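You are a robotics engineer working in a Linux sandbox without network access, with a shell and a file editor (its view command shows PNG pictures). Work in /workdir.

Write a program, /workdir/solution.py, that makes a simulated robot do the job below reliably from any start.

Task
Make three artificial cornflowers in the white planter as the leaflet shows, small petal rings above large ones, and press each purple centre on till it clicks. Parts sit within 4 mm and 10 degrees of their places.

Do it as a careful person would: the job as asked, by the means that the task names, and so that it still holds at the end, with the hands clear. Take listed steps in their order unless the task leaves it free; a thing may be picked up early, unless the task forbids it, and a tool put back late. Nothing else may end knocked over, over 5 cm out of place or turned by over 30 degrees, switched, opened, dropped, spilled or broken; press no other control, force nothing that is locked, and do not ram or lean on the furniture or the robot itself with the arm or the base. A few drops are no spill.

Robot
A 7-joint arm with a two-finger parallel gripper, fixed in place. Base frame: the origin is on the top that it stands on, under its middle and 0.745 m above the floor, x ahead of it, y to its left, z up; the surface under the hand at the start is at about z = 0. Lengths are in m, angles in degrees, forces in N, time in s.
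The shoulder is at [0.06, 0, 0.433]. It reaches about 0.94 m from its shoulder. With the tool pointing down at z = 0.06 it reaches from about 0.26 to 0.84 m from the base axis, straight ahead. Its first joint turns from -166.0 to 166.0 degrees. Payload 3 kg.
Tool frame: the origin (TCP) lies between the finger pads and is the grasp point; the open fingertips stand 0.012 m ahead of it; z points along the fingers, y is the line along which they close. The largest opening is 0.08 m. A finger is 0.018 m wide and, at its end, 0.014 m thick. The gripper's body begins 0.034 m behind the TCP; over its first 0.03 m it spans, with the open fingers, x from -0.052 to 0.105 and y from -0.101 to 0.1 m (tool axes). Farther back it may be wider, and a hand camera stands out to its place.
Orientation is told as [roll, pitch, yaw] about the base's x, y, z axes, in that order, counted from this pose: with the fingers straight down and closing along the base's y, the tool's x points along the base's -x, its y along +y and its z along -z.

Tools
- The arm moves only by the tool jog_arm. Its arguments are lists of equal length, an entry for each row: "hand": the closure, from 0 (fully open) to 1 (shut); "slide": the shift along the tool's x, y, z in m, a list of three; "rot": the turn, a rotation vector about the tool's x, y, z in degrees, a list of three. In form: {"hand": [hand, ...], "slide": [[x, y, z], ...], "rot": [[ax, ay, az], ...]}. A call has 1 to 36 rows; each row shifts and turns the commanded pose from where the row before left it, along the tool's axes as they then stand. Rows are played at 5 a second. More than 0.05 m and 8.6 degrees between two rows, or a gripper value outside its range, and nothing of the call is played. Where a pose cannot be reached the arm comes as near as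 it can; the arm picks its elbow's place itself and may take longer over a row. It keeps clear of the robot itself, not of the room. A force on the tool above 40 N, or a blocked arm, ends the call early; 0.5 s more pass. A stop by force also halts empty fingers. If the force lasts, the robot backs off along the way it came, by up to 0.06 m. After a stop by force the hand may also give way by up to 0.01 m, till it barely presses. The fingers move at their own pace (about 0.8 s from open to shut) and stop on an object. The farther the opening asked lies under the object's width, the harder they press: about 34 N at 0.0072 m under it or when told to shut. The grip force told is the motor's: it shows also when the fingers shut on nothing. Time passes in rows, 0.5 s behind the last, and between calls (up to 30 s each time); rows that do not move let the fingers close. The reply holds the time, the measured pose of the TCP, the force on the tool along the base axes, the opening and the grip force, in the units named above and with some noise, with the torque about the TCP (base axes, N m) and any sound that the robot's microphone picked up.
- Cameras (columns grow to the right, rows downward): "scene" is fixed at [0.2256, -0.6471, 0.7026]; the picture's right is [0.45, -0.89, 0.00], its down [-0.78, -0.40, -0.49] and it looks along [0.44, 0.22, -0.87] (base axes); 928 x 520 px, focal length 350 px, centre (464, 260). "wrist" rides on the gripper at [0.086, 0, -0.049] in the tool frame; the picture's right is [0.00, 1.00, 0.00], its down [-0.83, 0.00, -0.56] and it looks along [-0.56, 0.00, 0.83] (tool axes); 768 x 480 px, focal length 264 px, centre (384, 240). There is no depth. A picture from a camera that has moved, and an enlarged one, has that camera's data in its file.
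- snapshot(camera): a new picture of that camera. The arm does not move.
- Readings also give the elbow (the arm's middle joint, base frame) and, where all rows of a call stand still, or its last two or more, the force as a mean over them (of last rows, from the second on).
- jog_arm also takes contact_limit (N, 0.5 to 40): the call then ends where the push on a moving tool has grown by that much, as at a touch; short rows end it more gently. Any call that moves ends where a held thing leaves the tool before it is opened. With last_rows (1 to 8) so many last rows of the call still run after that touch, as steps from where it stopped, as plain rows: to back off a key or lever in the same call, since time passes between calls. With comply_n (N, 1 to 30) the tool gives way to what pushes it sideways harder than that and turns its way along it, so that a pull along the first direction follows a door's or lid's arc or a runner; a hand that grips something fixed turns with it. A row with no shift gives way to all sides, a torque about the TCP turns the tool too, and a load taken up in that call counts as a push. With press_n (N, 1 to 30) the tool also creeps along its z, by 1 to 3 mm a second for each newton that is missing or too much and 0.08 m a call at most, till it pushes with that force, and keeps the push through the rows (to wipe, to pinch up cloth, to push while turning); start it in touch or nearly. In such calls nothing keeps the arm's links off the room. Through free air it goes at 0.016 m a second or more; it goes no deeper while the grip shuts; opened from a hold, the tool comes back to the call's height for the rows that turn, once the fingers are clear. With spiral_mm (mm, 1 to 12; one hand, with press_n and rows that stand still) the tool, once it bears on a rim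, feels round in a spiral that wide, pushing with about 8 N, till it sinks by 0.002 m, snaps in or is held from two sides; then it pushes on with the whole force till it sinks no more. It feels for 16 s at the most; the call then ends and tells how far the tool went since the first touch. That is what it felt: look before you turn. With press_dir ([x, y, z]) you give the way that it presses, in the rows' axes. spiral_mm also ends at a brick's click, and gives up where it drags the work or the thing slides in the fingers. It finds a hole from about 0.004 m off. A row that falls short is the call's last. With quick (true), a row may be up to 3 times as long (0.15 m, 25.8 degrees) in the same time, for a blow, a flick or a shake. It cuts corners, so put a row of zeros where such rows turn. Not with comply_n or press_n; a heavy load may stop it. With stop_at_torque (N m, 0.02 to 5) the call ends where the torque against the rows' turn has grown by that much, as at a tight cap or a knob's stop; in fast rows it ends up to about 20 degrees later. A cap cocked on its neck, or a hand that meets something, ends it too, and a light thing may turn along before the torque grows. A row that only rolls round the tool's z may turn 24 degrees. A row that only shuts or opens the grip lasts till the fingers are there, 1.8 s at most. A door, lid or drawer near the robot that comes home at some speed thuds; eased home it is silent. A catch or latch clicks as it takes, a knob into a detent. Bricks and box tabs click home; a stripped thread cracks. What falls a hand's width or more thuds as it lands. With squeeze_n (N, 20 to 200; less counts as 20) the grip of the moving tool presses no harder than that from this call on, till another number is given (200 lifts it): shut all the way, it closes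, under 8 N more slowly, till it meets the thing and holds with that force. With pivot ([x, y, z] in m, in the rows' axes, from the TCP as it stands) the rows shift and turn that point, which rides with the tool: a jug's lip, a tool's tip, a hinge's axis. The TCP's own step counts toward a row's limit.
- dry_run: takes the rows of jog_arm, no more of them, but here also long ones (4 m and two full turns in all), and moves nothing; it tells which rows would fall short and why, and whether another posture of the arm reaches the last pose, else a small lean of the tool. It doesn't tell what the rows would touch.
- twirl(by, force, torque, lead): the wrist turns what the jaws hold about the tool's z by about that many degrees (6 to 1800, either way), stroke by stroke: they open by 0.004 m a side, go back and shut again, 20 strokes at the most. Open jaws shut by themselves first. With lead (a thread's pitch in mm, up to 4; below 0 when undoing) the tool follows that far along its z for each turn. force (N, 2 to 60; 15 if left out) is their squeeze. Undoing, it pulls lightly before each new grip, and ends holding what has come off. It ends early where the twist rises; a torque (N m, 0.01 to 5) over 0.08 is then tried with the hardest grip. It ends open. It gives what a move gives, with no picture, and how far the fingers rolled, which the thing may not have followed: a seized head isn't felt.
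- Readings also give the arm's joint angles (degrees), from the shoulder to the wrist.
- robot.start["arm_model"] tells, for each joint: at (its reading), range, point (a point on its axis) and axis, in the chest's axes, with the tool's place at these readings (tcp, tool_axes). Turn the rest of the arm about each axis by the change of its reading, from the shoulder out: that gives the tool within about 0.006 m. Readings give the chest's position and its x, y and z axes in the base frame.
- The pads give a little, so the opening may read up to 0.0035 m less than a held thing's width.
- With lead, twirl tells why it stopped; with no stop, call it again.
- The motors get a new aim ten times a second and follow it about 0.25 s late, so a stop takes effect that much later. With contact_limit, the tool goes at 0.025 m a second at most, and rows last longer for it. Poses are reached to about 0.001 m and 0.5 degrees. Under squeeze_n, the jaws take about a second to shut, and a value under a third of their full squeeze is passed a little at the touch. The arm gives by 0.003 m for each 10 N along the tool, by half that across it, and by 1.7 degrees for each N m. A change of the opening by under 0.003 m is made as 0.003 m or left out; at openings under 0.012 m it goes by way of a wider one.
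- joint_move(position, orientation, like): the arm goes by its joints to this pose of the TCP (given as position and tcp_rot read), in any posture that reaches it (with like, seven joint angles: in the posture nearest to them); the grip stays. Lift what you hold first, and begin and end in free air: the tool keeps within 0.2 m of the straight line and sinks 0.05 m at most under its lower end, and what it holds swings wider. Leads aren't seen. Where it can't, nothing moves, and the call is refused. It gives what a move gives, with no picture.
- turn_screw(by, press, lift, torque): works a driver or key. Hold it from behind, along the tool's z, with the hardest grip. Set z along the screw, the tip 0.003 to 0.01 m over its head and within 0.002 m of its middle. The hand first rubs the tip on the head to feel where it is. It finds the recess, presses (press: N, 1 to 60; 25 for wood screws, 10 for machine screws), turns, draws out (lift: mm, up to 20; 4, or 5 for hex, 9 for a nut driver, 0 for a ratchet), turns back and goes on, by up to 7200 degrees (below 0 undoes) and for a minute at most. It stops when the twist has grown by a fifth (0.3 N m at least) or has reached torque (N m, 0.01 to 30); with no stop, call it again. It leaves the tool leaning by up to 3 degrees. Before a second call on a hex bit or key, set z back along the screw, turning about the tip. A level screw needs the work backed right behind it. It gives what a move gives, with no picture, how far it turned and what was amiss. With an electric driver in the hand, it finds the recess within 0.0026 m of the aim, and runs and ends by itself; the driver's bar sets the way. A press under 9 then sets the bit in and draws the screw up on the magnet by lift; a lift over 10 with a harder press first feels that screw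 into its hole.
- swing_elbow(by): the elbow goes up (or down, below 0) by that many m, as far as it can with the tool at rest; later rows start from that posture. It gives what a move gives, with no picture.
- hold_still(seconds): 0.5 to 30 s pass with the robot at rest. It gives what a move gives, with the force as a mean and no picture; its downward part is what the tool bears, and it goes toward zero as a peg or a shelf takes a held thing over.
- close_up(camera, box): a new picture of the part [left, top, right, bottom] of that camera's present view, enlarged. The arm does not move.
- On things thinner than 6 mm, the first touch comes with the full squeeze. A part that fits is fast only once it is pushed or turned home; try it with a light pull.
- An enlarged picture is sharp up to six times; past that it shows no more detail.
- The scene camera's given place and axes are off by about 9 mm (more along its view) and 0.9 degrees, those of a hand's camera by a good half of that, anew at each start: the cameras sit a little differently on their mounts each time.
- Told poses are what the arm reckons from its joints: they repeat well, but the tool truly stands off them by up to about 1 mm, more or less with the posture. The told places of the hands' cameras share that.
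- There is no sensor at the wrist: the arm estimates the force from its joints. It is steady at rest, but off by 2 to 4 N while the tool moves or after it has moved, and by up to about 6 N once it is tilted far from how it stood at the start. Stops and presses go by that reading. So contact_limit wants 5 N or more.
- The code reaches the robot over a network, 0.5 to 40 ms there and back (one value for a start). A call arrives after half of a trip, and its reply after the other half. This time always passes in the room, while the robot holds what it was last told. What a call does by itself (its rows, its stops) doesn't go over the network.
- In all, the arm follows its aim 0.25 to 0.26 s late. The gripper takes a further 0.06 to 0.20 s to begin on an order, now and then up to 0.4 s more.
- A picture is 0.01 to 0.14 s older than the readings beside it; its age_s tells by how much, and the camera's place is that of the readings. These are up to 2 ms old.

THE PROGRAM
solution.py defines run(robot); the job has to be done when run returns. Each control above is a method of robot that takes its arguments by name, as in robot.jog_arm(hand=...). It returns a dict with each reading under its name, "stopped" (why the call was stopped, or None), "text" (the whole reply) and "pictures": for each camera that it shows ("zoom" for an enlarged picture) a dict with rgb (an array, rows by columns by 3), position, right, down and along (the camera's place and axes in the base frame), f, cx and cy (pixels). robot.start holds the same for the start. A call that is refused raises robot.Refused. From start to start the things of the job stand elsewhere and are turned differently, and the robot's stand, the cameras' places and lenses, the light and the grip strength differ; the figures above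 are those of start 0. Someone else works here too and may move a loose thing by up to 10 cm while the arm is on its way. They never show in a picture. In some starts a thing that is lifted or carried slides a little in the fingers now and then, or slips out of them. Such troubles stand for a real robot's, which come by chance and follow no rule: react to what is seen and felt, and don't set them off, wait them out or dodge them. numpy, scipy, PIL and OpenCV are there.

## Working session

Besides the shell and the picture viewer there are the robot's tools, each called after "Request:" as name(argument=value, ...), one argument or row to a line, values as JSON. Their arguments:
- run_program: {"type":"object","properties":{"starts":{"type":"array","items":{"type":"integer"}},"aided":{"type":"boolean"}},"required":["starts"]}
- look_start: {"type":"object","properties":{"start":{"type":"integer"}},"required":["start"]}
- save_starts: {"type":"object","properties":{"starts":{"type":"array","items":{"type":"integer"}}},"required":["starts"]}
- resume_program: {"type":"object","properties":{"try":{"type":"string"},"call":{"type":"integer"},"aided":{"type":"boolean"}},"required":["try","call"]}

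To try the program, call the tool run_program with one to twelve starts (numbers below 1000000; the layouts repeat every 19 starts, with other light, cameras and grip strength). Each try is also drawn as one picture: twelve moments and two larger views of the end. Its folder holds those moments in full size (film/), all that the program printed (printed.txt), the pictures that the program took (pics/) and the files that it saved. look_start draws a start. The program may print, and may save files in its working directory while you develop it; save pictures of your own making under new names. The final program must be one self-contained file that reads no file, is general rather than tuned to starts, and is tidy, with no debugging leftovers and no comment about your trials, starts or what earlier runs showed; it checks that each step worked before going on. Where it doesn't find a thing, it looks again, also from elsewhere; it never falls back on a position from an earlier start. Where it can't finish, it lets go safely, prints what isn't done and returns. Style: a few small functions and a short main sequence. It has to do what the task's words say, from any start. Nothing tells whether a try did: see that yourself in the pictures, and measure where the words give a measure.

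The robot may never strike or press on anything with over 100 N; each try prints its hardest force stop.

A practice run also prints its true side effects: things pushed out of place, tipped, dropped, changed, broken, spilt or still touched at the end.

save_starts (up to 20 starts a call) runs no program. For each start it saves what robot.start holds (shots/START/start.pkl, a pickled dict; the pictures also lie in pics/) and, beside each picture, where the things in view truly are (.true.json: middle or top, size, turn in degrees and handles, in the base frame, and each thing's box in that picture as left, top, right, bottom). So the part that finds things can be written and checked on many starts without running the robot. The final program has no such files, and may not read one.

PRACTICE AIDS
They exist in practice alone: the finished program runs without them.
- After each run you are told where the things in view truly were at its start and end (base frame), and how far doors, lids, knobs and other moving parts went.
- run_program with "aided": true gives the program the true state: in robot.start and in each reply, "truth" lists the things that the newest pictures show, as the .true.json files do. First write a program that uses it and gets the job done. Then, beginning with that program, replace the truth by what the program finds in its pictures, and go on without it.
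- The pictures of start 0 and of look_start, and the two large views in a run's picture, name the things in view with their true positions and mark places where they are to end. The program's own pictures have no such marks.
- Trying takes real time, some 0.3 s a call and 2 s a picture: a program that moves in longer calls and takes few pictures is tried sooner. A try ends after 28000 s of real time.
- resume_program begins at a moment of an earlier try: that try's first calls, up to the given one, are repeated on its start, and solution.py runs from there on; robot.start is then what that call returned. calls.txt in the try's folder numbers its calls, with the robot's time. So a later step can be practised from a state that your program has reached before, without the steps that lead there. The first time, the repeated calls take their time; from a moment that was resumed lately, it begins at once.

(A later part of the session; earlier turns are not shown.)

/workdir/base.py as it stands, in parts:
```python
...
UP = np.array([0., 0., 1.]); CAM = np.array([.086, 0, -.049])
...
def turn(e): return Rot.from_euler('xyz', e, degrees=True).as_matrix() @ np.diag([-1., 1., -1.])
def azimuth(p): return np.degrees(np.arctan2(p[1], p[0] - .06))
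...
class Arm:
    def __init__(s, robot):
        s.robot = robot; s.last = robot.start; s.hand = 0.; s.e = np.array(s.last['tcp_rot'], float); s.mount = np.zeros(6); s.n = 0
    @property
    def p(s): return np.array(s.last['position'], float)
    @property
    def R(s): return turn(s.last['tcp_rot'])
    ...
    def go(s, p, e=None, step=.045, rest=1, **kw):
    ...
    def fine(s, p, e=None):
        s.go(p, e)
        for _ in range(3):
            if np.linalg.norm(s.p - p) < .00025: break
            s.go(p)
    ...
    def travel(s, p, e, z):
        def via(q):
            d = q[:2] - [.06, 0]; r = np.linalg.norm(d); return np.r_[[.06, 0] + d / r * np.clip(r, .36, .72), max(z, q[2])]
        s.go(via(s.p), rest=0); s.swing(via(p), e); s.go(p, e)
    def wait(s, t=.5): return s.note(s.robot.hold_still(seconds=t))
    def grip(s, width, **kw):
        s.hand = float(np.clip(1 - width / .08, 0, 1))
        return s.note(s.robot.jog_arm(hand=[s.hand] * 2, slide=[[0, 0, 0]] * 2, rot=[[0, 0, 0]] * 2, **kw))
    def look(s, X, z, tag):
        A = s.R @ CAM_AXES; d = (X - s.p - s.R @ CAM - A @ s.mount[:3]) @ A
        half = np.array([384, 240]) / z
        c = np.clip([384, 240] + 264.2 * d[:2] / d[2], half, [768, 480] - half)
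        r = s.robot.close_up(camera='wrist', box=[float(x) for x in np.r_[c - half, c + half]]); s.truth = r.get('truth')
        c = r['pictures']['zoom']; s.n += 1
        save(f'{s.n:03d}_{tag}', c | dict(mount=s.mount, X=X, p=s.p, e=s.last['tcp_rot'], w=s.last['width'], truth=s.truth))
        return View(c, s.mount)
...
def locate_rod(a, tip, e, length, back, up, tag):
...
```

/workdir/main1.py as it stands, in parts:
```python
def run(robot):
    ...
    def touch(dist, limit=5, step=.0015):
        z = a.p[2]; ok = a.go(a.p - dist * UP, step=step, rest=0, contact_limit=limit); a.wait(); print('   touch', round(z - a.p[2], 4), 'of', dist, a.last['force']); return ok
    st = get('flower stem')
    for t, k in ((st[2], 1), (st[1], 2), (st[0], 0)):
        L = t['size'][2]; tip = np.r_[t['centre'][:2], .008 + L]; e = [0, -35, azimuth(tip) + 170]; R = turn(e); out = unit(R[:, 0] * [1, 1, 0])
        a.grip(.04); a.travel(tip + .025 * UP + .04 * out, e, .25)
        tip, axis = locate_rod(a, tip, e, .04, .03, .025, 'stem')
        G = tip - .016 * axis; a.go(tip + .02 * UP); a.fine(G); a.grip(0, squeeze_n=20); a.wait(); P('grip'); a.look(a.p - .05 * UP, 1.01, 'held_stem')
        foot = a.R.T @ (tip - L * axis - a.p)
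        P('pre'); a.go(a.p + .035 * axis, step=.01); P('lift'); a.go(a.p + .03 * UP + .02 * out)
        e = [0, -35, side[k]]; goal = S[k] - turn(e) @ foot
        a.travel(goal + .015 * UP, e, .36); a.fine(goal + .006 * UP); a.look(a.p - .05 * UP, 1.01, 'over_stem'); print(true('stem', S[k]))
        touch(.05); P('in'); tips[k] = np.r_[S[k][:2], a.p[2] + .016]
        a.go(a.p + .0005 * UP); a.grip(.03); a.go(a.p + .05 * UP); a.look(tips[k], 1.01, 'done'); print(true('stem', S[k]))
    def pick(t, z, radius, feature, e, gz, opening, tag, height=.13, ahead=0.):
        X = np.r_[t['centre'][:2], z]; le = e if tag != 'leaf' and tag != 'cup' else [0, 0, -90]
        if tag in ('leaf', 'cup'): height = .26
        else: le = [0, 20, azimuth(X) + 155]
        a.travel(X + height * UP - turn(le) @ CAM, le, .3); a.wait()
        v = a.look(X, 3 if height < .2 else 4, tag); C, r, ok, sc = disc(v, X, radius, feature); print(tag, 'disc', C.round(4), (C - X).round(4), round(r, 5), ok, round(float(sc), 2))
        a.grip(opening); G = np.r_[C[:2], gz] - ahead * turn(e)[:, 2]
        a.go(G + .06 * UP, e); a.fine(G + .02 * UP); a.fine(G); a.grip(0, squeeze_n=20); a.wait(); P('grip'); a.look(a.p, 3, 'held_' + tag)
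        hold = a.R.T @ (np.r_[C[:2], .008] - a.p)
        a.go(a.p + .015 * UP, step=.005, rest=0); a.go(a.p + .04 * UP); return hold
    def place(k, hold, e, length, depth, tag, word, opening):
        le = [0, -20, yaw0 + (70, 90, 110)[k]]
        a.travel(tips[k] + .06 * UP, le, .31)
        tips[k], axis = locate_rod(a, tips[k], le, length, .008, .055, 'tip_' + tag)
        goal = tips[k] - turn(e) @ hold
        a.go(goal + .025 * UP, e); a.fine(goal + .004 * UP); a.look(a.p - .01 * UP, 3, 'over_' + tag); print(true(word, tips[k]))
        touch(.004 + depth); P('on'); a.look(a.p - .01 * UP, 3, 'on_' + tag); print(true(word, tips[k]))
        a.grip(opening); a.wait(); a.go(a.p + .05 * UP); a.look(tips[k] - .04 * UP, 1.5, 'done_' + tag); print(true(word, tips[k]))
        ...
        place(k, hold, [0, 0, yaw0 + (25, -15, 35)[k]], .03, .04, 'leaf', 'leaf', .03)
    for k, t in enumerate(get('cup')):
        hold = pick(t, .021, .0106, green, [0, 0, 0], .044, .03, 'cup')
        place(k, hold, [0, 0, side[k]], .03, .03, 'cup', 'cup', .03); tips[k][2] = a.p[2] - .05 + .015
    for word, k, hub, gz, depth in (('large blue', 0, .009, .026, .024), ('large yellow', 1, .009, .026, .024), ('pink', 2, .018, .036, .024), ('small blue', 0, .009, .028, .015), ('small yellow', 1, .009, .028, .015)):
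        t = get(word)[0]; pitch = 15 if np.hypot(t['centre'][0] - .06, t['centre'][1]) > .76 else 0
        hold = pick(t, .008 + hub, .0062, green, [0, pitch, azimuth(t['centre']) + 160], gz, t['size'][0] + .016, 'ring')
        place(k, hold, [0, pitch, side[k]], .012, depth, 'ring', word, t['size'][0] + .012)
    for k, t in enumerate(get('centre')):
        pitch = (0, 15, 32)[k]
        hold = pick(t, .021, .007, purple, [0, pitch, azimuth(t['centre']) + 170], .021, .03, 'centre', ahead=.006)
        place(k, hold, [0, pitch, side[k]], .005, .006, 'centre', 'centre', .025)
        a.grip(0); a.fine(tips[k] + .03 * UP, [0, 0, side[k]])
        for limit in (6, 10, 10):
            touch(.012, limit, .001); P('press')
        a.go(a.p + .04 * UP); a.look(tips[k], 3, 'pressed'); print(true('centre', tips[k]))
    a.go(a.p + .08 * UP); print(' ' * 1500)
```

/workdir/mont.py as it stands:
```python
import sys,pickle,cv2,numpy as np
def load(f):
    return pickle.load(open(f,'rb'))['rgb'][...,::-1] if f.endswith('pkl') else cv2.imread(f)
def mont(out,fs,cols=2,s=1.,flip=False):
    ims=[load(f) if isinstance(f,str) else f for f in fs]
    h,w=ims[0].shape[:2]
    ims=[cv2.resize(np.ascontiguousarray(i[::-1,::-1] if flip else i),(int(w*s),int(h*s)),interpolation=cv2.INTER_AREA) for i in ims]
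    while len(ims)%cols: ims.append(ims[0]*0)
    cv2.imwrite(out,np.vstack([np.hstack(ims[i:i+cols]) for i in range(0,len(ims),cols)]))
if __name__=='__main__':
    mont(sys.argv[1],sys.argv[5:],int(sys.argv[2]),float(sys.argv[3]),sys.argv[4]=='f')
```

```bash
cd /workdir; sed -e 's/ j=\[[^]]*\]//' -e 's/the force on the tool changed by as much as was asked.*/F/' runs/008_start17/printed.txt | cut -c1-190 | head -130
```

```text
cal 16 [-2.03 -2.48  6.17] [0.16 0.02 0.28] 0.15 [ 0.3315 -0.3403  0.0535  0.4238 -0.3476  0.0538  0.5162 -0.3549  0.0538]
stem rod [ 0.2133 -0.22    0.1721] off [-0.0017 -0.002  -0.0009] axis [-0.029 -0.037  0.999] miss 0.06 [(0.24, np.float64(5.4)), (0.23, np.float64(5.2))]
grip t=43.0 p=[0.2137, -0.2188, 0.1566] r=[-0.4, -35.4, 115.7] F=[3.0, -1.8, 0.2] w=0.0053 g=20.0 
pre t=43.0 p=[0.2137, -0.2188, 0.1566] r=[-0.4, -35.4, 115.7] F=[3.0, -1.8, 0.2] w=0.0053 g=20.0 
lift t=44.6 p=[0.2123, -0.2201, 0.1912] r=[0.3, -34.9, 115.3] F=[2.7, -1.4, -1.5] w=0.0053 g=19.9 
([0.418, -0.348, 0.143], -28.0, 1, [0.06, 0.225])
   ! t=55.7 p=[0.4184, -0.3482, 0.2037] r=[0.1, -34.8, 85.3] F=[2.7, -1.0, 0.7] w=0.0053 g=20.0 ["stopped in row 6: F
   touch 0.0052 of 0.05 [2.7, -0.8, 0.4]
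in t=56.7 p=[0.4185, -0.3482, 0.2037] r=[0.1, -34.8, 85.3] F=[2.7, -0.8, 0.4] w=0.0053 g=19.8 
([0.493, -0.441, 0.034], 67.0, 108, [0.001, 0.067])
   ! t=61.5 p=[0.4184, -0.348, 0.2539] r=[-0.2, -35.4, 85.5] F=[2.5, -1.0, 0.5] w=0.0403 g=0.1 ['heard: thud']
stem rod [ 0.1402 -0.2159  0.1371] off [-0.0028  0.0001 -0.0009] axis [-0.013  0.017  1.   ] miss 0.02 [(0.22, np.float64(5.6)), (0.27, np.float64(5.6))]
grip t=76.6 p=[0.1402, -0.2165, 0.1212] r=[0.0, -35.0, 101.0] F=[3.1, -0.9, 0.5] w=0.0053 g=20.4 
pre t=76.6 p=[0.1402, -0.2165, 0.1212] r=[0.0, -35.0, 101.0] F=[3.1, -0.9, 0.5] w=0.0053 g=20.4 
lift t=78.2 p=[0.1398, -0.2154, 0.1562] r=[-0.1, -34.9, 101.0] F=[3.9, -1.6, 1.0] w=0.0053 g=19.7 
([0.514, -0.355, 0.125], 27.0, 0, [0.06, 0.19])
   ! t=95.1 p=[0.514, -0.354, 0.133] r=[0.3, -34.9, 130.4] F=[1.7, -1.8, 1.9] w=0.0053 g=19.9 ["stopped in row 30: F
   touch 0.04 of 0.05 [1.7, -2.0, 1.7]
in t=96.1 p=[0.5141, -0.3541, 0.133] r=[0.3, -34.9, 130.4] F=[1.7, -2.0, 1.7] w=0.0053 g=19.2 
([0.515, -0.356, 0.085], 26.0, 0, [0.02, 0.15])
stem rod [ 0.0654 -0.2175  0.1371] off [-0.0026 -0.0015 -0.0009] axis [-0.003  0.009  1.   ] miss 0.1 [(0.3, np.float64(5.5)), (0.28, np.float64(5.4))]
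grip t=116.9 p=[0.0653, -0.2174, 0.1208] r=[0.1, -35.0, 81.7] F=[2.8, -1.9, -1.9] w=0.0053 g=20.1 
pre t=116.9 p=[0.0653, -0.2174, 0.1208] r=[0.1, -35.0, 81.7] F=[2.8, -1.9, -1.9] w=0.0053 g=20.1 
lift t=118.5 p=[0.0656, -0.2173, 0.1556] r=[0.1, -34.9, 82.2] F=[2.0, -0.8, -1.4] w=0.0053 g=19.6 
([0.332, -0.339, 0.126], -39.0, 0, [0.061, 0.191])
   ! t=135.2 p=[0.3324, -0.339, 0.1349] r=[-0.2, -34.9, 40.2] F=[1.9, 0.2, -0.1] w=0.0053 g=19.8 ["stopped in row 29: F
   touch 0.0382 of 0.05 [2.4, -1.8, -0.5]
in t=136.2 p=[0.3322, -0.339, 0.135] r=[-0.3, -35.0, 40.2] F=[2.4, -1.8, -0.5] w=0.0053 g=19.6 
([0.331, -0.341, 0.085], -35.0, 0, [0.02, 0.15])
leaf disc [ 0.0852 -0.2858  0.022 ] [-0.0018  0.0002  0.    ] 0.00633 0.8666666666666667 0.18
grip t=158.9 p=[0.085, -0.2859, 0.0276] r=[-0.1, 0.2, 8.2] F=[1.1, -0.1, -0.1] w=0.0117 g=19.7 
tip_leaf rod [ 0.3318 -0.3411  0.1494] off [ 0.0003 -0.0007 -0.0016] axis [0.003 0.004 1.   ] miss 0.03 [(0.23, np.float64(5.2)), (0.25, np.float64(5.2))]
([0.331, -0.341, 0.169], 21.0, 0, [0.154, 0.185])
   touch 0.0452 of 0.044 [1.0, -1.5, 3.0]
on t=182.0 p=[0.3322, -0.3413, 0.1277] r=[0.0, -0.3, 20.8] F=[1.0, -1.5, 3.0] w=0.0117 g=19.0 
([0.332, -0.341, 0.124], 21.0, 1, [0.108, 0.14])
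([0.331, -0.341, 0.096], 21.0, 0, [0.08, 0.112])
leaf disc [ 0.1416 -0.3398  0.022 ] [-0.0014  0.0012  0.    ] 0.00634 0.9222222222222223 0.17
grip t=206.0 p=[0.1416, -0.3394, 0.0273] r=[0.0, -0.1, 2.9] F=[2.0, 0.1, 1.8] w=0.0117 g=18.1 
tip_leaf rod [ 0.4226 -0.3282  0.1987] off [-0.0012  0.0195 -0.021 ] axis [-0.014  0.034  0.999] miss 2.04 [(0.0, np.float64(5.0)), (0.02, np.float64(4.8))]
([0.423, -0.327, 0.219], -19.0, 1, [0.203, 0.235])
   touch 0.0456 of 0.044 [-0.3, -2.4, -0.5]
on t=230.8 p=[0.4232, -0.3274, 0.1764] r=[0.2, 0.1, -19.9] F=[-0.3, -2.4, -0.5] w=0.0117 g=17.9 
([0.423, -0.327, 0.173], -20.0, 0, [0.157, 0.189])
   ! t=232.0 p=[0.4232, -0.3274, 0.1764] r=[0.2, 0.1, -19.9] F=[-0.2, -2.5, -0.6] w=0.0299 g=0.0 ['heard: thud']
([0.423, -0.327, 0.069], -20.0, 0, [0.053, 0.085])
leaf disc [ 0.1971 -0.2838  0.022 ] [-0.0019  0.0012  0.    ] 0.00634 0.8888888888888888 0.18
grip t=253.6 p=[0.1974, -0.2842, 0.028] r=[-0.3, 0.0, -6.0] F=[-0.7, -1.8, -0.6] w=0.0117 g=18.3 
tip_leaf rod [ 0.5158 -0.3559  0.1496] off [-0.0004 -0.001   0.0006] axis [ 0.    -0.003  1.   ] miss 0.02 [(0.19, np.float64(5.2)), (0.21, np.float64(5.2))]
([0.515, -0.357, 0.17], 31.0, 0, [0.154, 0.186])
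   touch 0.045 of 0.044 [2.6, -0.5, 0.5]
on t=278.5 p=[0.5166, -0.3565, 0.1287] r=[-0.2, 0.0, 30.5] F=[2.6, -0.5, 0.5] w=0.0117 g=18.5 
([0.516, -0.357, 0.125], 31.0, 0, [0.109, 0.141])
([0.515, -0.357, 0.096], 31.0, 0, [0.08, 0.112])
cup disc [ 0.0673 -0.4049  0.021 ] [-0.0017  0.0011  0.    ] 0.0107 0.9666666666666667 0.13
grip t=303.0 p=[0.0673, -0.4055, 0.0445] r=[0.0, -0.1, 0.2] F=[2.7, -1.2, 0.5] w=0.0051 g=20.0 
tip_cup rod [ 0.3316 -0.3414  0.1503] off [-0.0003 -0.0003  0.0008] axis [-0. -0.  1.] miss 0.49 [(0.23, np.float64(5.2)), (0.25, np.float64(5.2))]
([0.333, -0.342, 0.18], 41.0, 0, [0.155, 0.205])
   ! t=322.5 p=[0.3336, -0.3422, 0.1735] r=[0.1, 0.0, 40.3] F=[0.6, -0.2, 0.7] w=0.0051 g=19.5 ["stopped in row 15: F
   touch 0.0176 of 0.034 [0.0, -0.5, 0.5]
on t=323.5 p=[0.3326, -0.3422, 0.1735] r=[0.1, 0.0, 40.3] F=[0.0, -0.5, 0.5] w=0.0051 g=20.1 
([0.332, -0.343, 0.162], 41.0, 0, [0.137, 0.188])
([0.331, -0.341, 0.162], 41.0, 0, [0.137, 0.188])
cup disc [ 0.1422 -0.4038  0.021 ] [-0.0018  0.0022  0.    ] 0.01065 0.9777777777777777 0.12
grip t=346.7 p=[0.1419, -0.4041, 0.0443] r=[0.2, 0.2, -0.3] F=[1.1, 0.5, -0.1] w=0.0048 g=19.7 
tip_cup rod [ 0.4221 -0.3148  0.184 ] off [-0.0005  0.0134 -0.0147] axis [-0.006  0.069  0.998] miss 2.38 [(0.0, np.float64(5.0)), (0.03, np.float64(5.0))]
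([0.422, -0.314, 0.214], 100.0, 0, [0.188, 0.239])
   touch 0.0341 of 0.034 [1.5, -1.9, 1.8]
on t=368.0 p=[0.4222, -0.3147, 0.1904] r=[0.0, -0.1, 85.5] F=[1.5, -1.9, 1.8] w=0.0048 g=19.2 
([0.422, -0.315, 0.179], 100.0, 0, [0.154, 0.204])
([0.441, -0.253, 0.009], -64.0, 97, [-0.006, 0.024])
cup disc [ 0.2174 -0.4019  0.021 ] [-0.0016  0.0031  0.    ] 0.0106 0.9777777777777777 0.13
grip t=394.0 p=[0.2173, -0.4021, 0.0444] r=[0.1, 0.0, -0.1] F=[0.4, -1.3, 1.2] w=0.0051 g=20.2 
tip_cup rod [ 0.5157 -0.3558  0.1495] off [-0.0001  0.0001 -0.    ] axis [-0.    -0.001  1.   ] miss 0.01 [(0.17, np.float64(5.2)), (0.23, np.float64(5.2))]
([0.515, -0.356, 0.178], 131.0, 0, [0.153, 0.204])
   ! t=413.2 p=[0.5163, -0.3568, 0.1733] r=[0.1, 0.0, 130.5] F=[1.9, -0.3, 2.3] w=0.0051 g=20.0 ["stopped in row 14: F
   touch 0.0161 of 0.034 [2.1, -0.9, 2.1]
on t=414.2 p=[0.516, -0.3564, 0.1733] r=[0.1, 0.0, 130.5] F=[2.1, -0.9, 2.1] w=0.0051 g=20.0 
([0.516, -0.356, 0.162], 131.0, 0, [0.137, 0.188])
([0.515, -0.356, 0.162], 132.0, 0, [0.137, 0.188])
ring disc [ 0.766  -0.2514  0.017 ] [-0.      0.0006  0.    ] 0.00642 0.9777777777777777 0.14
grip t=435.0 p=[0.7662, -0.2507, 0.0257] r=[0.2, 0.1, 140.0] F=[1.1, -0.3, 0.5] w=0.0547 g=18.1 
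tip_ring rod [ 0.3313 -0.3413  0.1872] off [-0.0003  0.0001 -0.0011] axis [0.    0.006 1.   ] miss 0.01 [(0.2, np.float64(4.8)), (0.23, np.float64(4.7))]
([0.332, -0.343, 0.198], -100.0, 0, [0.191, 0.205])
   touch 0.0279 of 0.028 [0.7, -2.8, 1.1]
on t=456.0 p=[0.3316, -0.3424, 0.1805] r=[-0.2, -0.1, 40.3] F=[0.7, -2.8, 1.1] w=0.0547 g=18.4 
([0.331, -0.343, 0.17], -101.0, 0, [0.163, 0.177])
([0.331, -0.342, 0.168], -100.0, 0, [0.161, 0.175])
ring disc [ 0.6568 -0.2506  0.017 ] [0.0008 0.0014 0.    ] 0.00628 1.0 0.13
grip t=475.6 p=[0.6568, -0.2506, 0.0259] r=[0.1, -0.2, 137.4] F=[1.6, -1.6, 0.7] w=0.055 g=17.9 
tip_ring rod [ 0.4221 -0.3162  0.2048] off [ 0.     -0.0014 -0.0007] axis [-0.028 -0.123  0.992] miss 5.15 [(0.0, np.float64(5.4)), (0.03, np.float64(4.9))]
([0.423, -0.317, 0.216], -53.0, 0, [0.209, 0.223])
   touch 0.0282 of 0.028 [2.2, -0.9, 0.2]
on t=495.4 p=[0.4218, -0.3164, 0.1985] r=[0.0, -0.1, 85.5] F=[2.2, -0.9, 0.2] w=0.055 g=17.8 
([0.423, -0.317, 0.188], -52.0, 0, [0.181, 0.195])
   ! t=496.6 p=[0.4218, -0.3164, 0.1985] r=[0.0, -0.1, 85.5] F=[2.2, -0.9, 0.3] w=0.0681 g=0.1 ['heard: thud']
([0.421, -0.259, 0.016], 37.0, 158, [-0.005, 0.038])
ring disc [ 0.7066 -0.3585  0.026 ] [0.0016 0.0015 0.    ] 0.00642 0.9888888888888889 0.13
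grip t=517.8 p=[0.7062, -0.3582, 0.0359] r=[0.2, -0.1, 131.1] F=[1.0, 1.2, 0.7] w=0.0396 g=19.0 
tip_ring rod [ 0.516  -0.356   0.1873] off [ 0.0003 -0.0002 -0.0013] axis [0.    0.001 1.   ] miss 0.04 [(0.19, np.float64(4.8)), (0.22, np.float64(4.8))]
([0.516, -0.356, 0.204], -1.0, 0, [0.191, 0.216])
   touch 0.0286 of 0.028 [0.9, -0.2, -0.2]
on t=534.8 p=[0.5156, -0.3556, 0.1908] r=[0.1, 0.2, 130.4] F=[0.9, -0.2, -0.2] w=0.0396 g=18.7 
([0.517, -0.356, 0.175], -1.0, 1, [0.162, 0.188])
([0.516, -0.356, 0.173], -1.0, 0, [0.161, 0.186])
ring disc [ 0.631  -0.3384  0.017 ] [0.002  0.0016 0.    ] 0.00644 0.8222222222222222 0.14
grip t=556.8 p=[0.631, -0.3386, 0.0272] r=[0.1, 0.1, 128.8] F=[1.1, -1.4, -0.4] w=0.0373 g=18.9 
tip_ring rod [ 0.3305 -0.3422  0.1878] off [-0.0008 -0.0009  0.0006] axis [-0.126 -0.144  0.981] miss 0.36 [(0.2, np.float64(5.35)), (0.26, np.float64(4.7))]
([0.33, -0.342, 0.199], -89.0, 1, [0.192, 0.207])
   touch 0.0198 of 0.019 [1.4, -0.6, -0.7]
on t=576.4 p=[0.33, -0.342, 0.1914] r=[0.3, 0.0, 40.4] F=[1.4, -0.6, -0.7] w=0.0373 g=18.6 
([0.33, -0.342, 0.18], -90.0, 0, [0.172, 0.187])
([0.332, -0.341, 0.178], -90.0, 0, [0.17, 0.185])
ring disc [ 0.783  -0.3388  0.017 ] [0.002  0.0012 0.    ] 0.00631 1.0 0.13
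grip t=598.9 p=[0.7824, -0.3388, 0.0277] r=[-0.2, 15.1, 134.7] F=[1.9, 0.9, 0.8] w=0.0368 g=18.6 
tip_ring rod [ 0.426  -0.3127  0.2   ] off [ 0.0039  0.0035 -0.0048] axis [-0.024 -0.197  0.98 ] miss 8.17 [(0.0, np.float64(5.0)), (0.03, np.float64(4.9))]
([0.426, -0.312, 0.211], -50.0, 0, [0.203, 0.219])
   touch 0.0189 of 0.019 [1.4, -1.6, -0.5]
on t=618.4 p=[0.4255, -0.3118, 0.2044] r=[-0.1, 14.9, 85.8] F=[1.4, -1.6, -0.5] w=0.0368 g=18.4 
([0.425, -0.312, 0.192], -49.0, 0, [0.185, 0.2])
   ! t=619.5 p=[0.4256, -0.3118, 0.2043] r=[0.4, 15.1, 85.9] F=[1.2, -2.1, -0.6] w=0.0517 g=0.0 ['heard: thud']
([0.426, -0.312, 0.065], -49.0, 0, [0.057, 0.072])
centre disc [ 0.6314 -0.4332  0.021 ] [0.0014 0.0018 0.    ] 0.00704 1.0 0.34
grip t=640.5 p=[0.6314, -0.4334, 0.0279] r=[-0.1, 0.1, 132.6] F=[1.8, -0.1, -1.2] w=0.0133 g=19.6 
tip_centre rod [ 0.3298 -0.3439  0.1875] off [-0.0006 -0.0018 -0.0003] axis [-0.108 -0.122  0.987] miss 0.24 [(0.2, np.float64(5.0)), (0.29, np.float64(4.9))]
([0.33, -0.345, 0.2], -93.0, 0, [0.192, 0.209])
   touch 0.0094 of 0.01 [0.7, -0.8, 0.9]
on t=659.2 p=[0.3294, -0.3441, 0.2023] r=[-0.2, 0.3, 40.4] F=[0.7, -0.8, 0.9] w=0.0133 g=19.0 
([0.33, -0.344, 0.191], -93.0, 0, [0.182, 0.2])
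([0.329, -0.346, 0.189], -93.0, 4, [0.18, 0.198])
```

View /workdir/runs/008_start17/film.png

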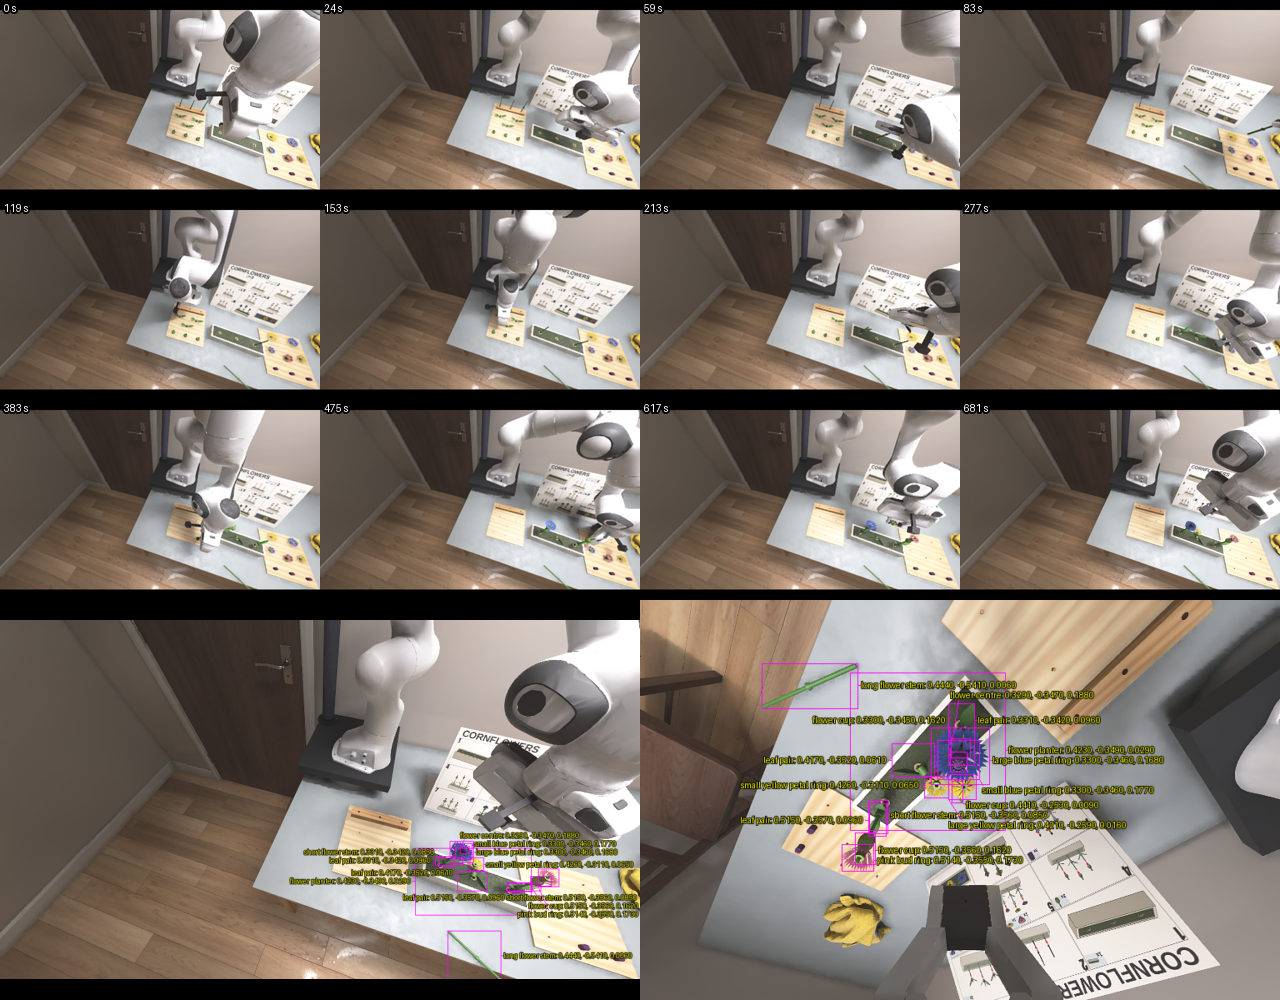

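```bash
cd /workdir; sed -e 's/ j=\[[^]]*\]//' -e 's/the force on the tool changed by as much as was asked.*/F/' runs/008_start17/printed.txt | cut -c1-190 | tail -n +131 | head -20; cat > tl.py <<'E'
import sys,glob,pickle,numpy as np
d=sys.argv[1]; word=sys.argv[2]; near=np.array(eval(sys.argv[3])) if len(sys.argv)>3 else None
last=None
for f in sorted(glob.glob(d+'/*.pkl')):
    T=pickle.load(open(f,'rb')).get('truth') or []
    s=[(t['name'],t['centre'],t['yaw'],t['tilt']) for t in T if word in t['name'] and (near is None or np.linalg.norm(np.array(t['centre'][:2])-near)<.03)]
    if s and s!=last: print(f.split('/')[-1],s); last=s
E
python3 tl.py runs/008_start17 leaf [.515,-.356]; python3 tl.py runs/008_start17 cup [.515,-.356];  python3 tl.py runs/008_start17 pink [.515,-.356]; python3 tl.py runs/008_start17 leaf [.331,-.341]; ls runs/008_start17 | tr '\n' ' '
```

```text
   ! t=671.1 p=[0.3301, -0.3436, 0.2098] r=[0.0, -0.1, 40.2] F=[1.4, -1.3, 2.0] w=0.0 g=26.0 ["stopped in row 12: F
   touch 0.0078 of 0.012 [1.4, -1.2, 2.0]
press t=672.1 p=[0.3301, -0.3436, 0.2098] r=[0.0, -0.1, 40.2] F=[1.4, -1.2, 2.0] w=0.0 g=25.7 
   ! t=674.5 p=[0.331, -0.3439, 0.2095] r=[-0.5, 0.3, 40.1] F=[2.5, -0.3, 4.4] w=0.0 g=25.3 ["stopped in row 9: F
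   touch 0.0003 of 0.012 [2.8, -0.2, 3.9]
press t=675.5 p=[0.33, -0.3435, 0.2095] r=[-0.1, 0.1, 40.6] F=[2.8, -0.2, 3.9] w=0.0 g=25.3 
   ! t=677.7 p=[0.3306, -0.344, 0.2084] r=[-0.1, 0.1, 40.6] F=[1.2, -1.2, 4.5] w=0.0 g=25.3 ['heard: snap', "stopped in row 8: F
   touch 0.0011 of 0.012 [1.5, -0.9, 4.2]
press t=678.8 p=[0.3297, -0.3435, 0.2084] r=[-0.1, 0.1, 40.6] F=[1.5, -0.9, 4.2] w=0.0 g=25.5 
([0.329, -0.347, 0.188], -93.0, 5, [0.179, 0.197])
                                                                                                                                                                                              
042_over_leaf.pkl [('leaf pair', [0.515, -0.357, 0.17], 31.0, 0)]
043_on_leaf.pkl [('leaf pair', [0.516, -0.357, 0.125], 31.0, 0)]
044_done_leaf.pkl [('leaf pair', [0.515, -0.357, 0.096], 31.0, 0)]
065_done_cup.pkl [('leaf pair', [0.515, -0.356, 0.096], 31.0, 0)]
085_on_ring.pkl [('leaf pair', [0.515, -0.357, 0.096], 31.0, 0)]
087_ring.pkl [('leaf pair', [0.515, -0.356, 0.096], 31.0, 0)]
088_held_ring.pkl [('leaf pair', [0.515, -0.356, 0.096], 11.0, 0)]
101_centre.pkl [('leaf pair', [0.514, -0.352, 0.095], 14.0, 3)]
102_held_centre.pkl [('leaf pair', [0.515, -0.356, 0.096], 15.0, 0)]
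106_on_centre.pkl [('leaf pair', [0.515, -0.357, 0.096], 15.0, 0)]
063_over_cup.pkl [('flower cup', [0.515, -0.356, 0.178], 131.0, 0)]
064_on_cup.pkl [('flower cup', [0.516, -0.356, 0.162], 131.0, 0)]
065_done_cup.pkl [('flower cup', [0.515, -0.356, 0.162], 132.0, 0)]
085_on_ring.pkl [('flower cup', [0.516, -0.356, 0.162], 132.0, 0)]
086_done_ring.pkl [('flower cup', [0.515, -0.356, 0.162], 132.0, 0)]
087_ring.pkl [('flower cup', [0.515, -0.357, 0.162], 133.0, 2)]
088_held_ring.pkl [('flower cup', [0.515, -0.356, 0.162], 42.0, 0)]
101_centre.pkl [('flower cup', [0.515, -0.353, 0.161], 43.0, 10)]
102_held_centre.pkl [('flower cup', [0.515, -0.356, 0.162], 49.0, 0)]
084_over_ring.pkl [('pink bud ring', [0.516, -0.356, 0.204], -1.0, 0)]
085_on_ring.pkl [('pink bud ring', [0.517, -0.356, 0.175], -1.0, 1)]
086_done_ring.pkl [('pink bud ring', [0.516, -0.356, 0.173], -1.0, 0)]
087_ring.pkl [('pink bud ring', [0.516, -0.358, 0.173], 1.0, 2)]
088_held_ring.pkl [('pink bud ring', [0.515, -0.355, 0.173], 153.0, 0)]
092_on_ring.pkl [('pink bud ring', [0.514, -0.355, 0.173], 153.0, 0)]
101_centre.pkl [('pink bud ring', [0.516, -0.354, 0.172], 154.0, 13)]
102_held_centre.pkl [('pink bud ring', [0.514, -0.355, 0.173], 156.0, 0)]
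028_over_leaf.pkl [('leaf pair', [0.331, -0.341, 0.169], 21.0, 0)]
029_on_leaf.pkl [('leaf pair', [0.332, -0.341, 0.124], 21.0, 1)]
030_done_leaf.pkl [('leaf pair', [0.331, -0.341, 0.096], 21.0, 0)]
050_on_cup.pkl [('leaf pair', [0.332, -0.342, 0.096], 21.0, 1)]
051_done_cup.pkl [('leaf pair', [0.331, -0.341, 0.096], 21.0, 0)]
071_on_ring.pkl [('leaf pair', [0.331, -0.341, 0.096], 21.0, 1)]
072_done_ring.pkl [('leaf pair', [0.331, -0.341, 0.096], 21.0, 0)]
088_held_ring.pkl [('leaf pair', [0.332, -0.341, 0.096], 21.0, 0)]
092_on_ring.pkl [('leaf pair', [0.331, -0.341, 0.096], 21.0, 0)]
093_done_ring.pkl [('leaf pair', [0.332, -0.341, 0.096], 21.0, 0)]
106_on_centre.pkl [('leaf pair', [0.331, -0.341, 0.096], 21.0, 1)]
108_pressed.pkl [('leaf pair', [0.331, -0.342, 0.096], 21.0, 1)]
001_survey.pkl 002_survey.pkl 003_cal.pkl 004_cal.pkl 005_cal.pkl 006_cal.pkl 007_cal.pkl 008_cal.pkl 009_stem.pkl 010_stem.pkl 011_held_stem.pkl 012_over_stem.pkl 013_done.pkl 014_stem.pkl 015_stem.pkl 016_held_stem.pkl 017_over_stem.pkl 018_done.pkl 019_stem.pkl 020_stem.pkl 021_held_stem.pkl 022_over_stem.pkl 023_done.pkl 024_leaf.pkl 025_held_leaf.pkl 026_tip_leaf.pkl 027_tip_leaf.pkl 028_over_leaf.pkl 029_on_leaf.pkl 030_done_leaf.pkl 031_leaf.pkl 032_held_leaf.pkl 033_tip_leaf.pkl 034_tip_leaf.pkl 035_over_leaf.pkl 036_on_leaf.pkl 037_done_leaf.pkl 038_leaf.pkl 039_held_leaf.pkl 040_tip_leaf.pkl 041_tip_leaf.pkl 042_over_leaf.pkl 043_on_leaf.pkl 044_done_leaf.pkl 045_cup.pkl 046_held_cup.pkl 047_tip_cup.pkl 048_tip_cup.pkl 049_over_cup.pkl 050_on_cup.pkl 051_done_cup.pkl 052_cup.pkl 053_held_cup.pkl 054_tip_cup.pkl 055_tip_cup.pkl 056_over_cup.pkl 057_on_cup.pkl 058_done_cup.pkl 059_cup.pkl 060_held_cup.pkl 061_tip_cup.pkl 062_tip_cup.pkl 063_over_cup.pkl 064_on_cup.pkl 065_done_cup.pkl 066_ring.pkl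 067_held_ring.pkl 068_tip_ring.pkl 069_tip_ring.pkl 070_over_ring.pkl 071_on_ring.pkl 072_done_ring.pkl 073_ring.pkl 074_held_ring.pkl 075_tip_ring.pkl 076_tip_ring.pkl 077_over_ring.pkl 078_on_ring.pkl 079_done_ring.pkl 080_ring.pkl 081_held_ring.pkl 082_tip_ring.pkl 083_tip_ring.pkl 084_over_ring.pkl 085_on_ring.pkl 086_done_ring.pkl 087_ring.pkl 088_held_ring.pkl 089_tip_ring.pkl 090_tip_ring.pkl 091_over_ring.pkl 092_on_ring.pkl 093_done_ring.pkl 094_ring.pkl 095_held_ring.pkl 096_tip_ring.pkl 097_tip_ring.pkl 098_over_ring.pkl 099_on_ring.pkl 100_done_ring.pkl 101_centre.pkl 102_held_centre.pkl 103_tip_centre.pkl 104_tip_centre.pkl 105_over_centre.pkl 106_on_centre.pkl 107_done_centre.pkl 108_pressed.pkl calls.txt film film.png pics printed.txt solution.py 
```

```bash
cd /workdir; R=runs/008_start17; python3 mont.py v/a.png 3 .66 f $R/025*.pkl $R/026*.pkl $R/028*.pkl $R/046*.pkl $R/047*.pkl $R/049*.pkl $R/067*.pkl $R/068*.pkl $R/070*.pkl; python3 mont.py v/b.png 3 .66 f $R/081*.pkl $R/084*.pkl $R/086*.pkl $R/088*.pkl $R/089*.pkl $R/091*.pkl $R/102*.pkl $R/103*.pkl $R/105*.pkl $R/106*.pkl $R/107*.pkl $R/108*.pkl
```

```text
(no output)
```

View /workdir/v/a.png

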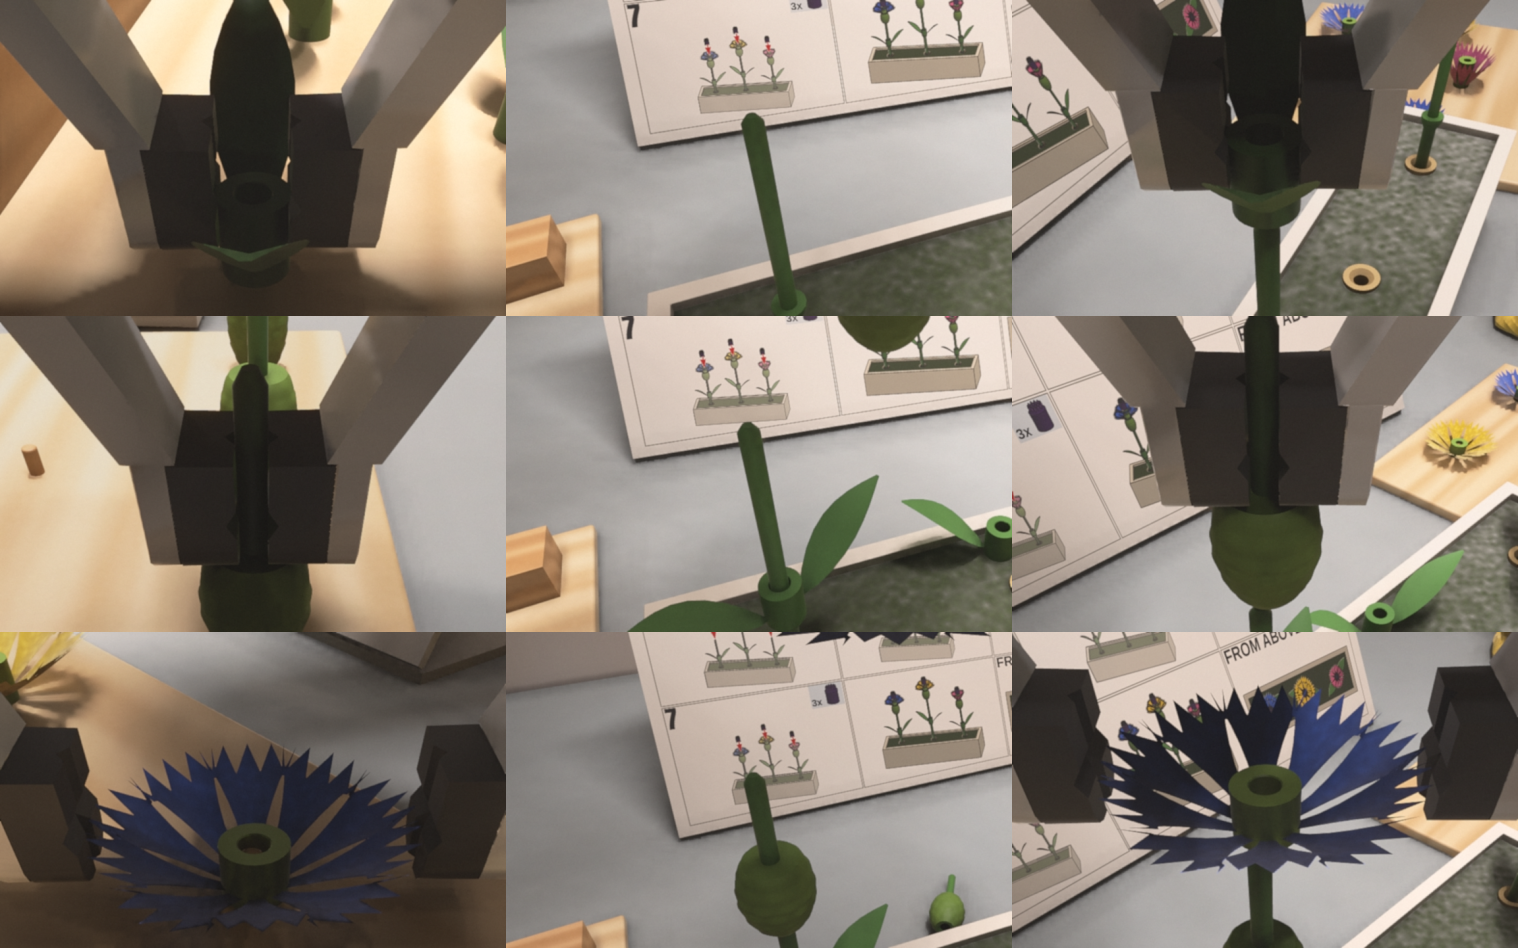

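View /workdir/v/b.png

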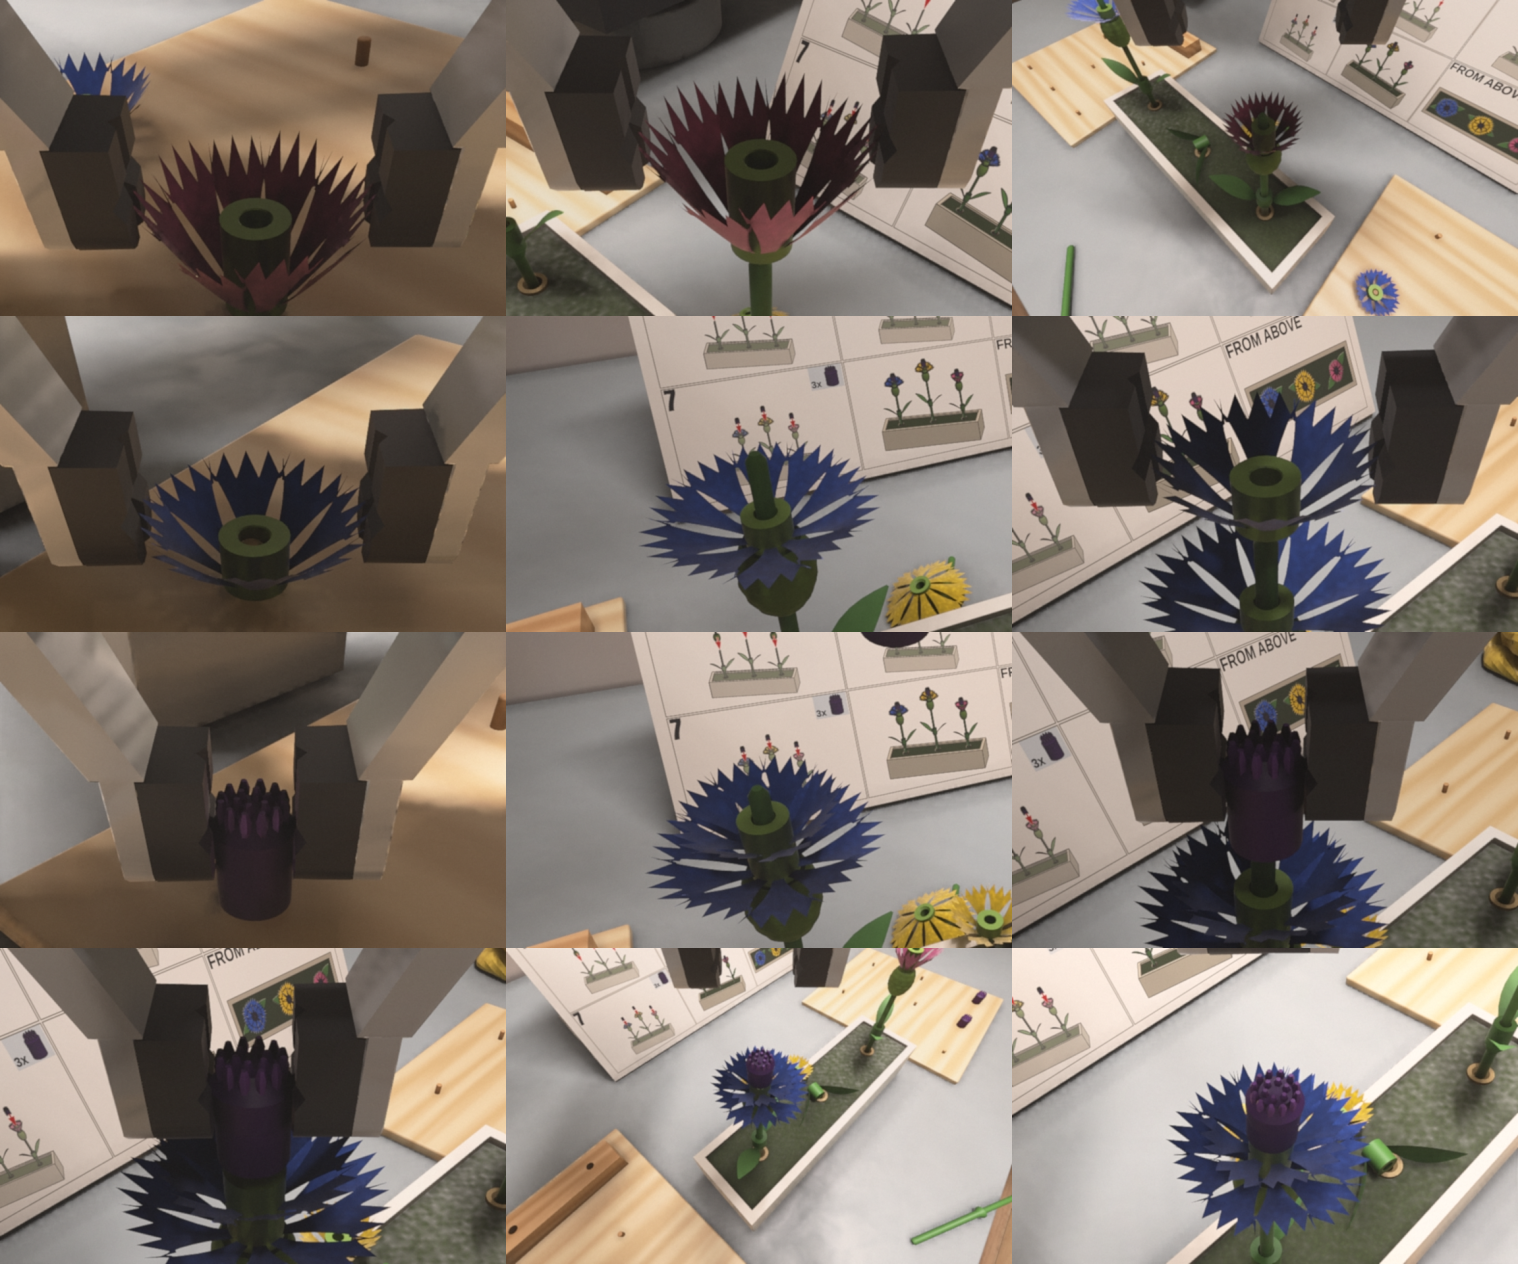

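```bash
cd /workdir; python3 - <<'E'
s=open('main1.py').read()
s=s.replace("foot = a.R.T @ (tip - L * axis - a.p)","foot = a.R.T @ (tip - L * axis - a.p); foot[1] = 0")
s=s.replace("""        else: le = [0, 20, azimuth(X) + 155]
        a.travel(X + height * UP - turn(le) @ CAM, le, .3); a.wait()
""","""        a.travel(X + height * UP - turn(le) @ CAM if tag in ('leaf', 'cup') else X + .07 * UP, le, .31); a.wait()
""")
s=s.replace("""        tips[k], axis = locate_rod(a, tips[k], le, length, .008, .055, 'tip_' + tag)
""","""        found, axis = locate_rod(a, tips[k], le, length, .008, .055, 'tip_' + tag)
        if 'small' not in word and word != 'centre': tips[k] = found
""")
s=s.replace("    for k, t in enumerate(get('centre')):","    c0 = get('centre')[0]\n    for k, t in enumerate([dict(centre=[c0['centre'][0] + .075 * i, c0['centre'][1], .017]) for i in range(3)]):")
s=s.replace("for limit in (6, 10, 10):\n            touch(.012, limit, .001); P('press')","for limit in (6, 10, 15, 20):\n            touch(.012, limit, .001); P('press')\n            if a.snap: break")
s=s.replace("a.grip(0); a.fine(tips[k] + .03","a.snap = False; a.grip(0); a.fine(tips[k] + .03")
s=s.replace("a.go(a.p + .08 * UP); print(' ' * 1500)","a.go(a.p + .08 * UP); a.travel(np.array([.42, -.36, .36]), [0, 15, 90], .34); a.wait(); a.look(np.array([.42, -.36, 0]), 1.01, 'end'); print(' ' * 1500)")
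open('main1.py','w').write(s)
s=open('base.py').read()
s=s.replace("        s.last = r\n","        s.last = r\n        if 'snap' in r['text']: s.snap = True\n")
open('base.py','w').write(s)
E
cat base.py main1.py > solution.py
```

```text
(no output)
```

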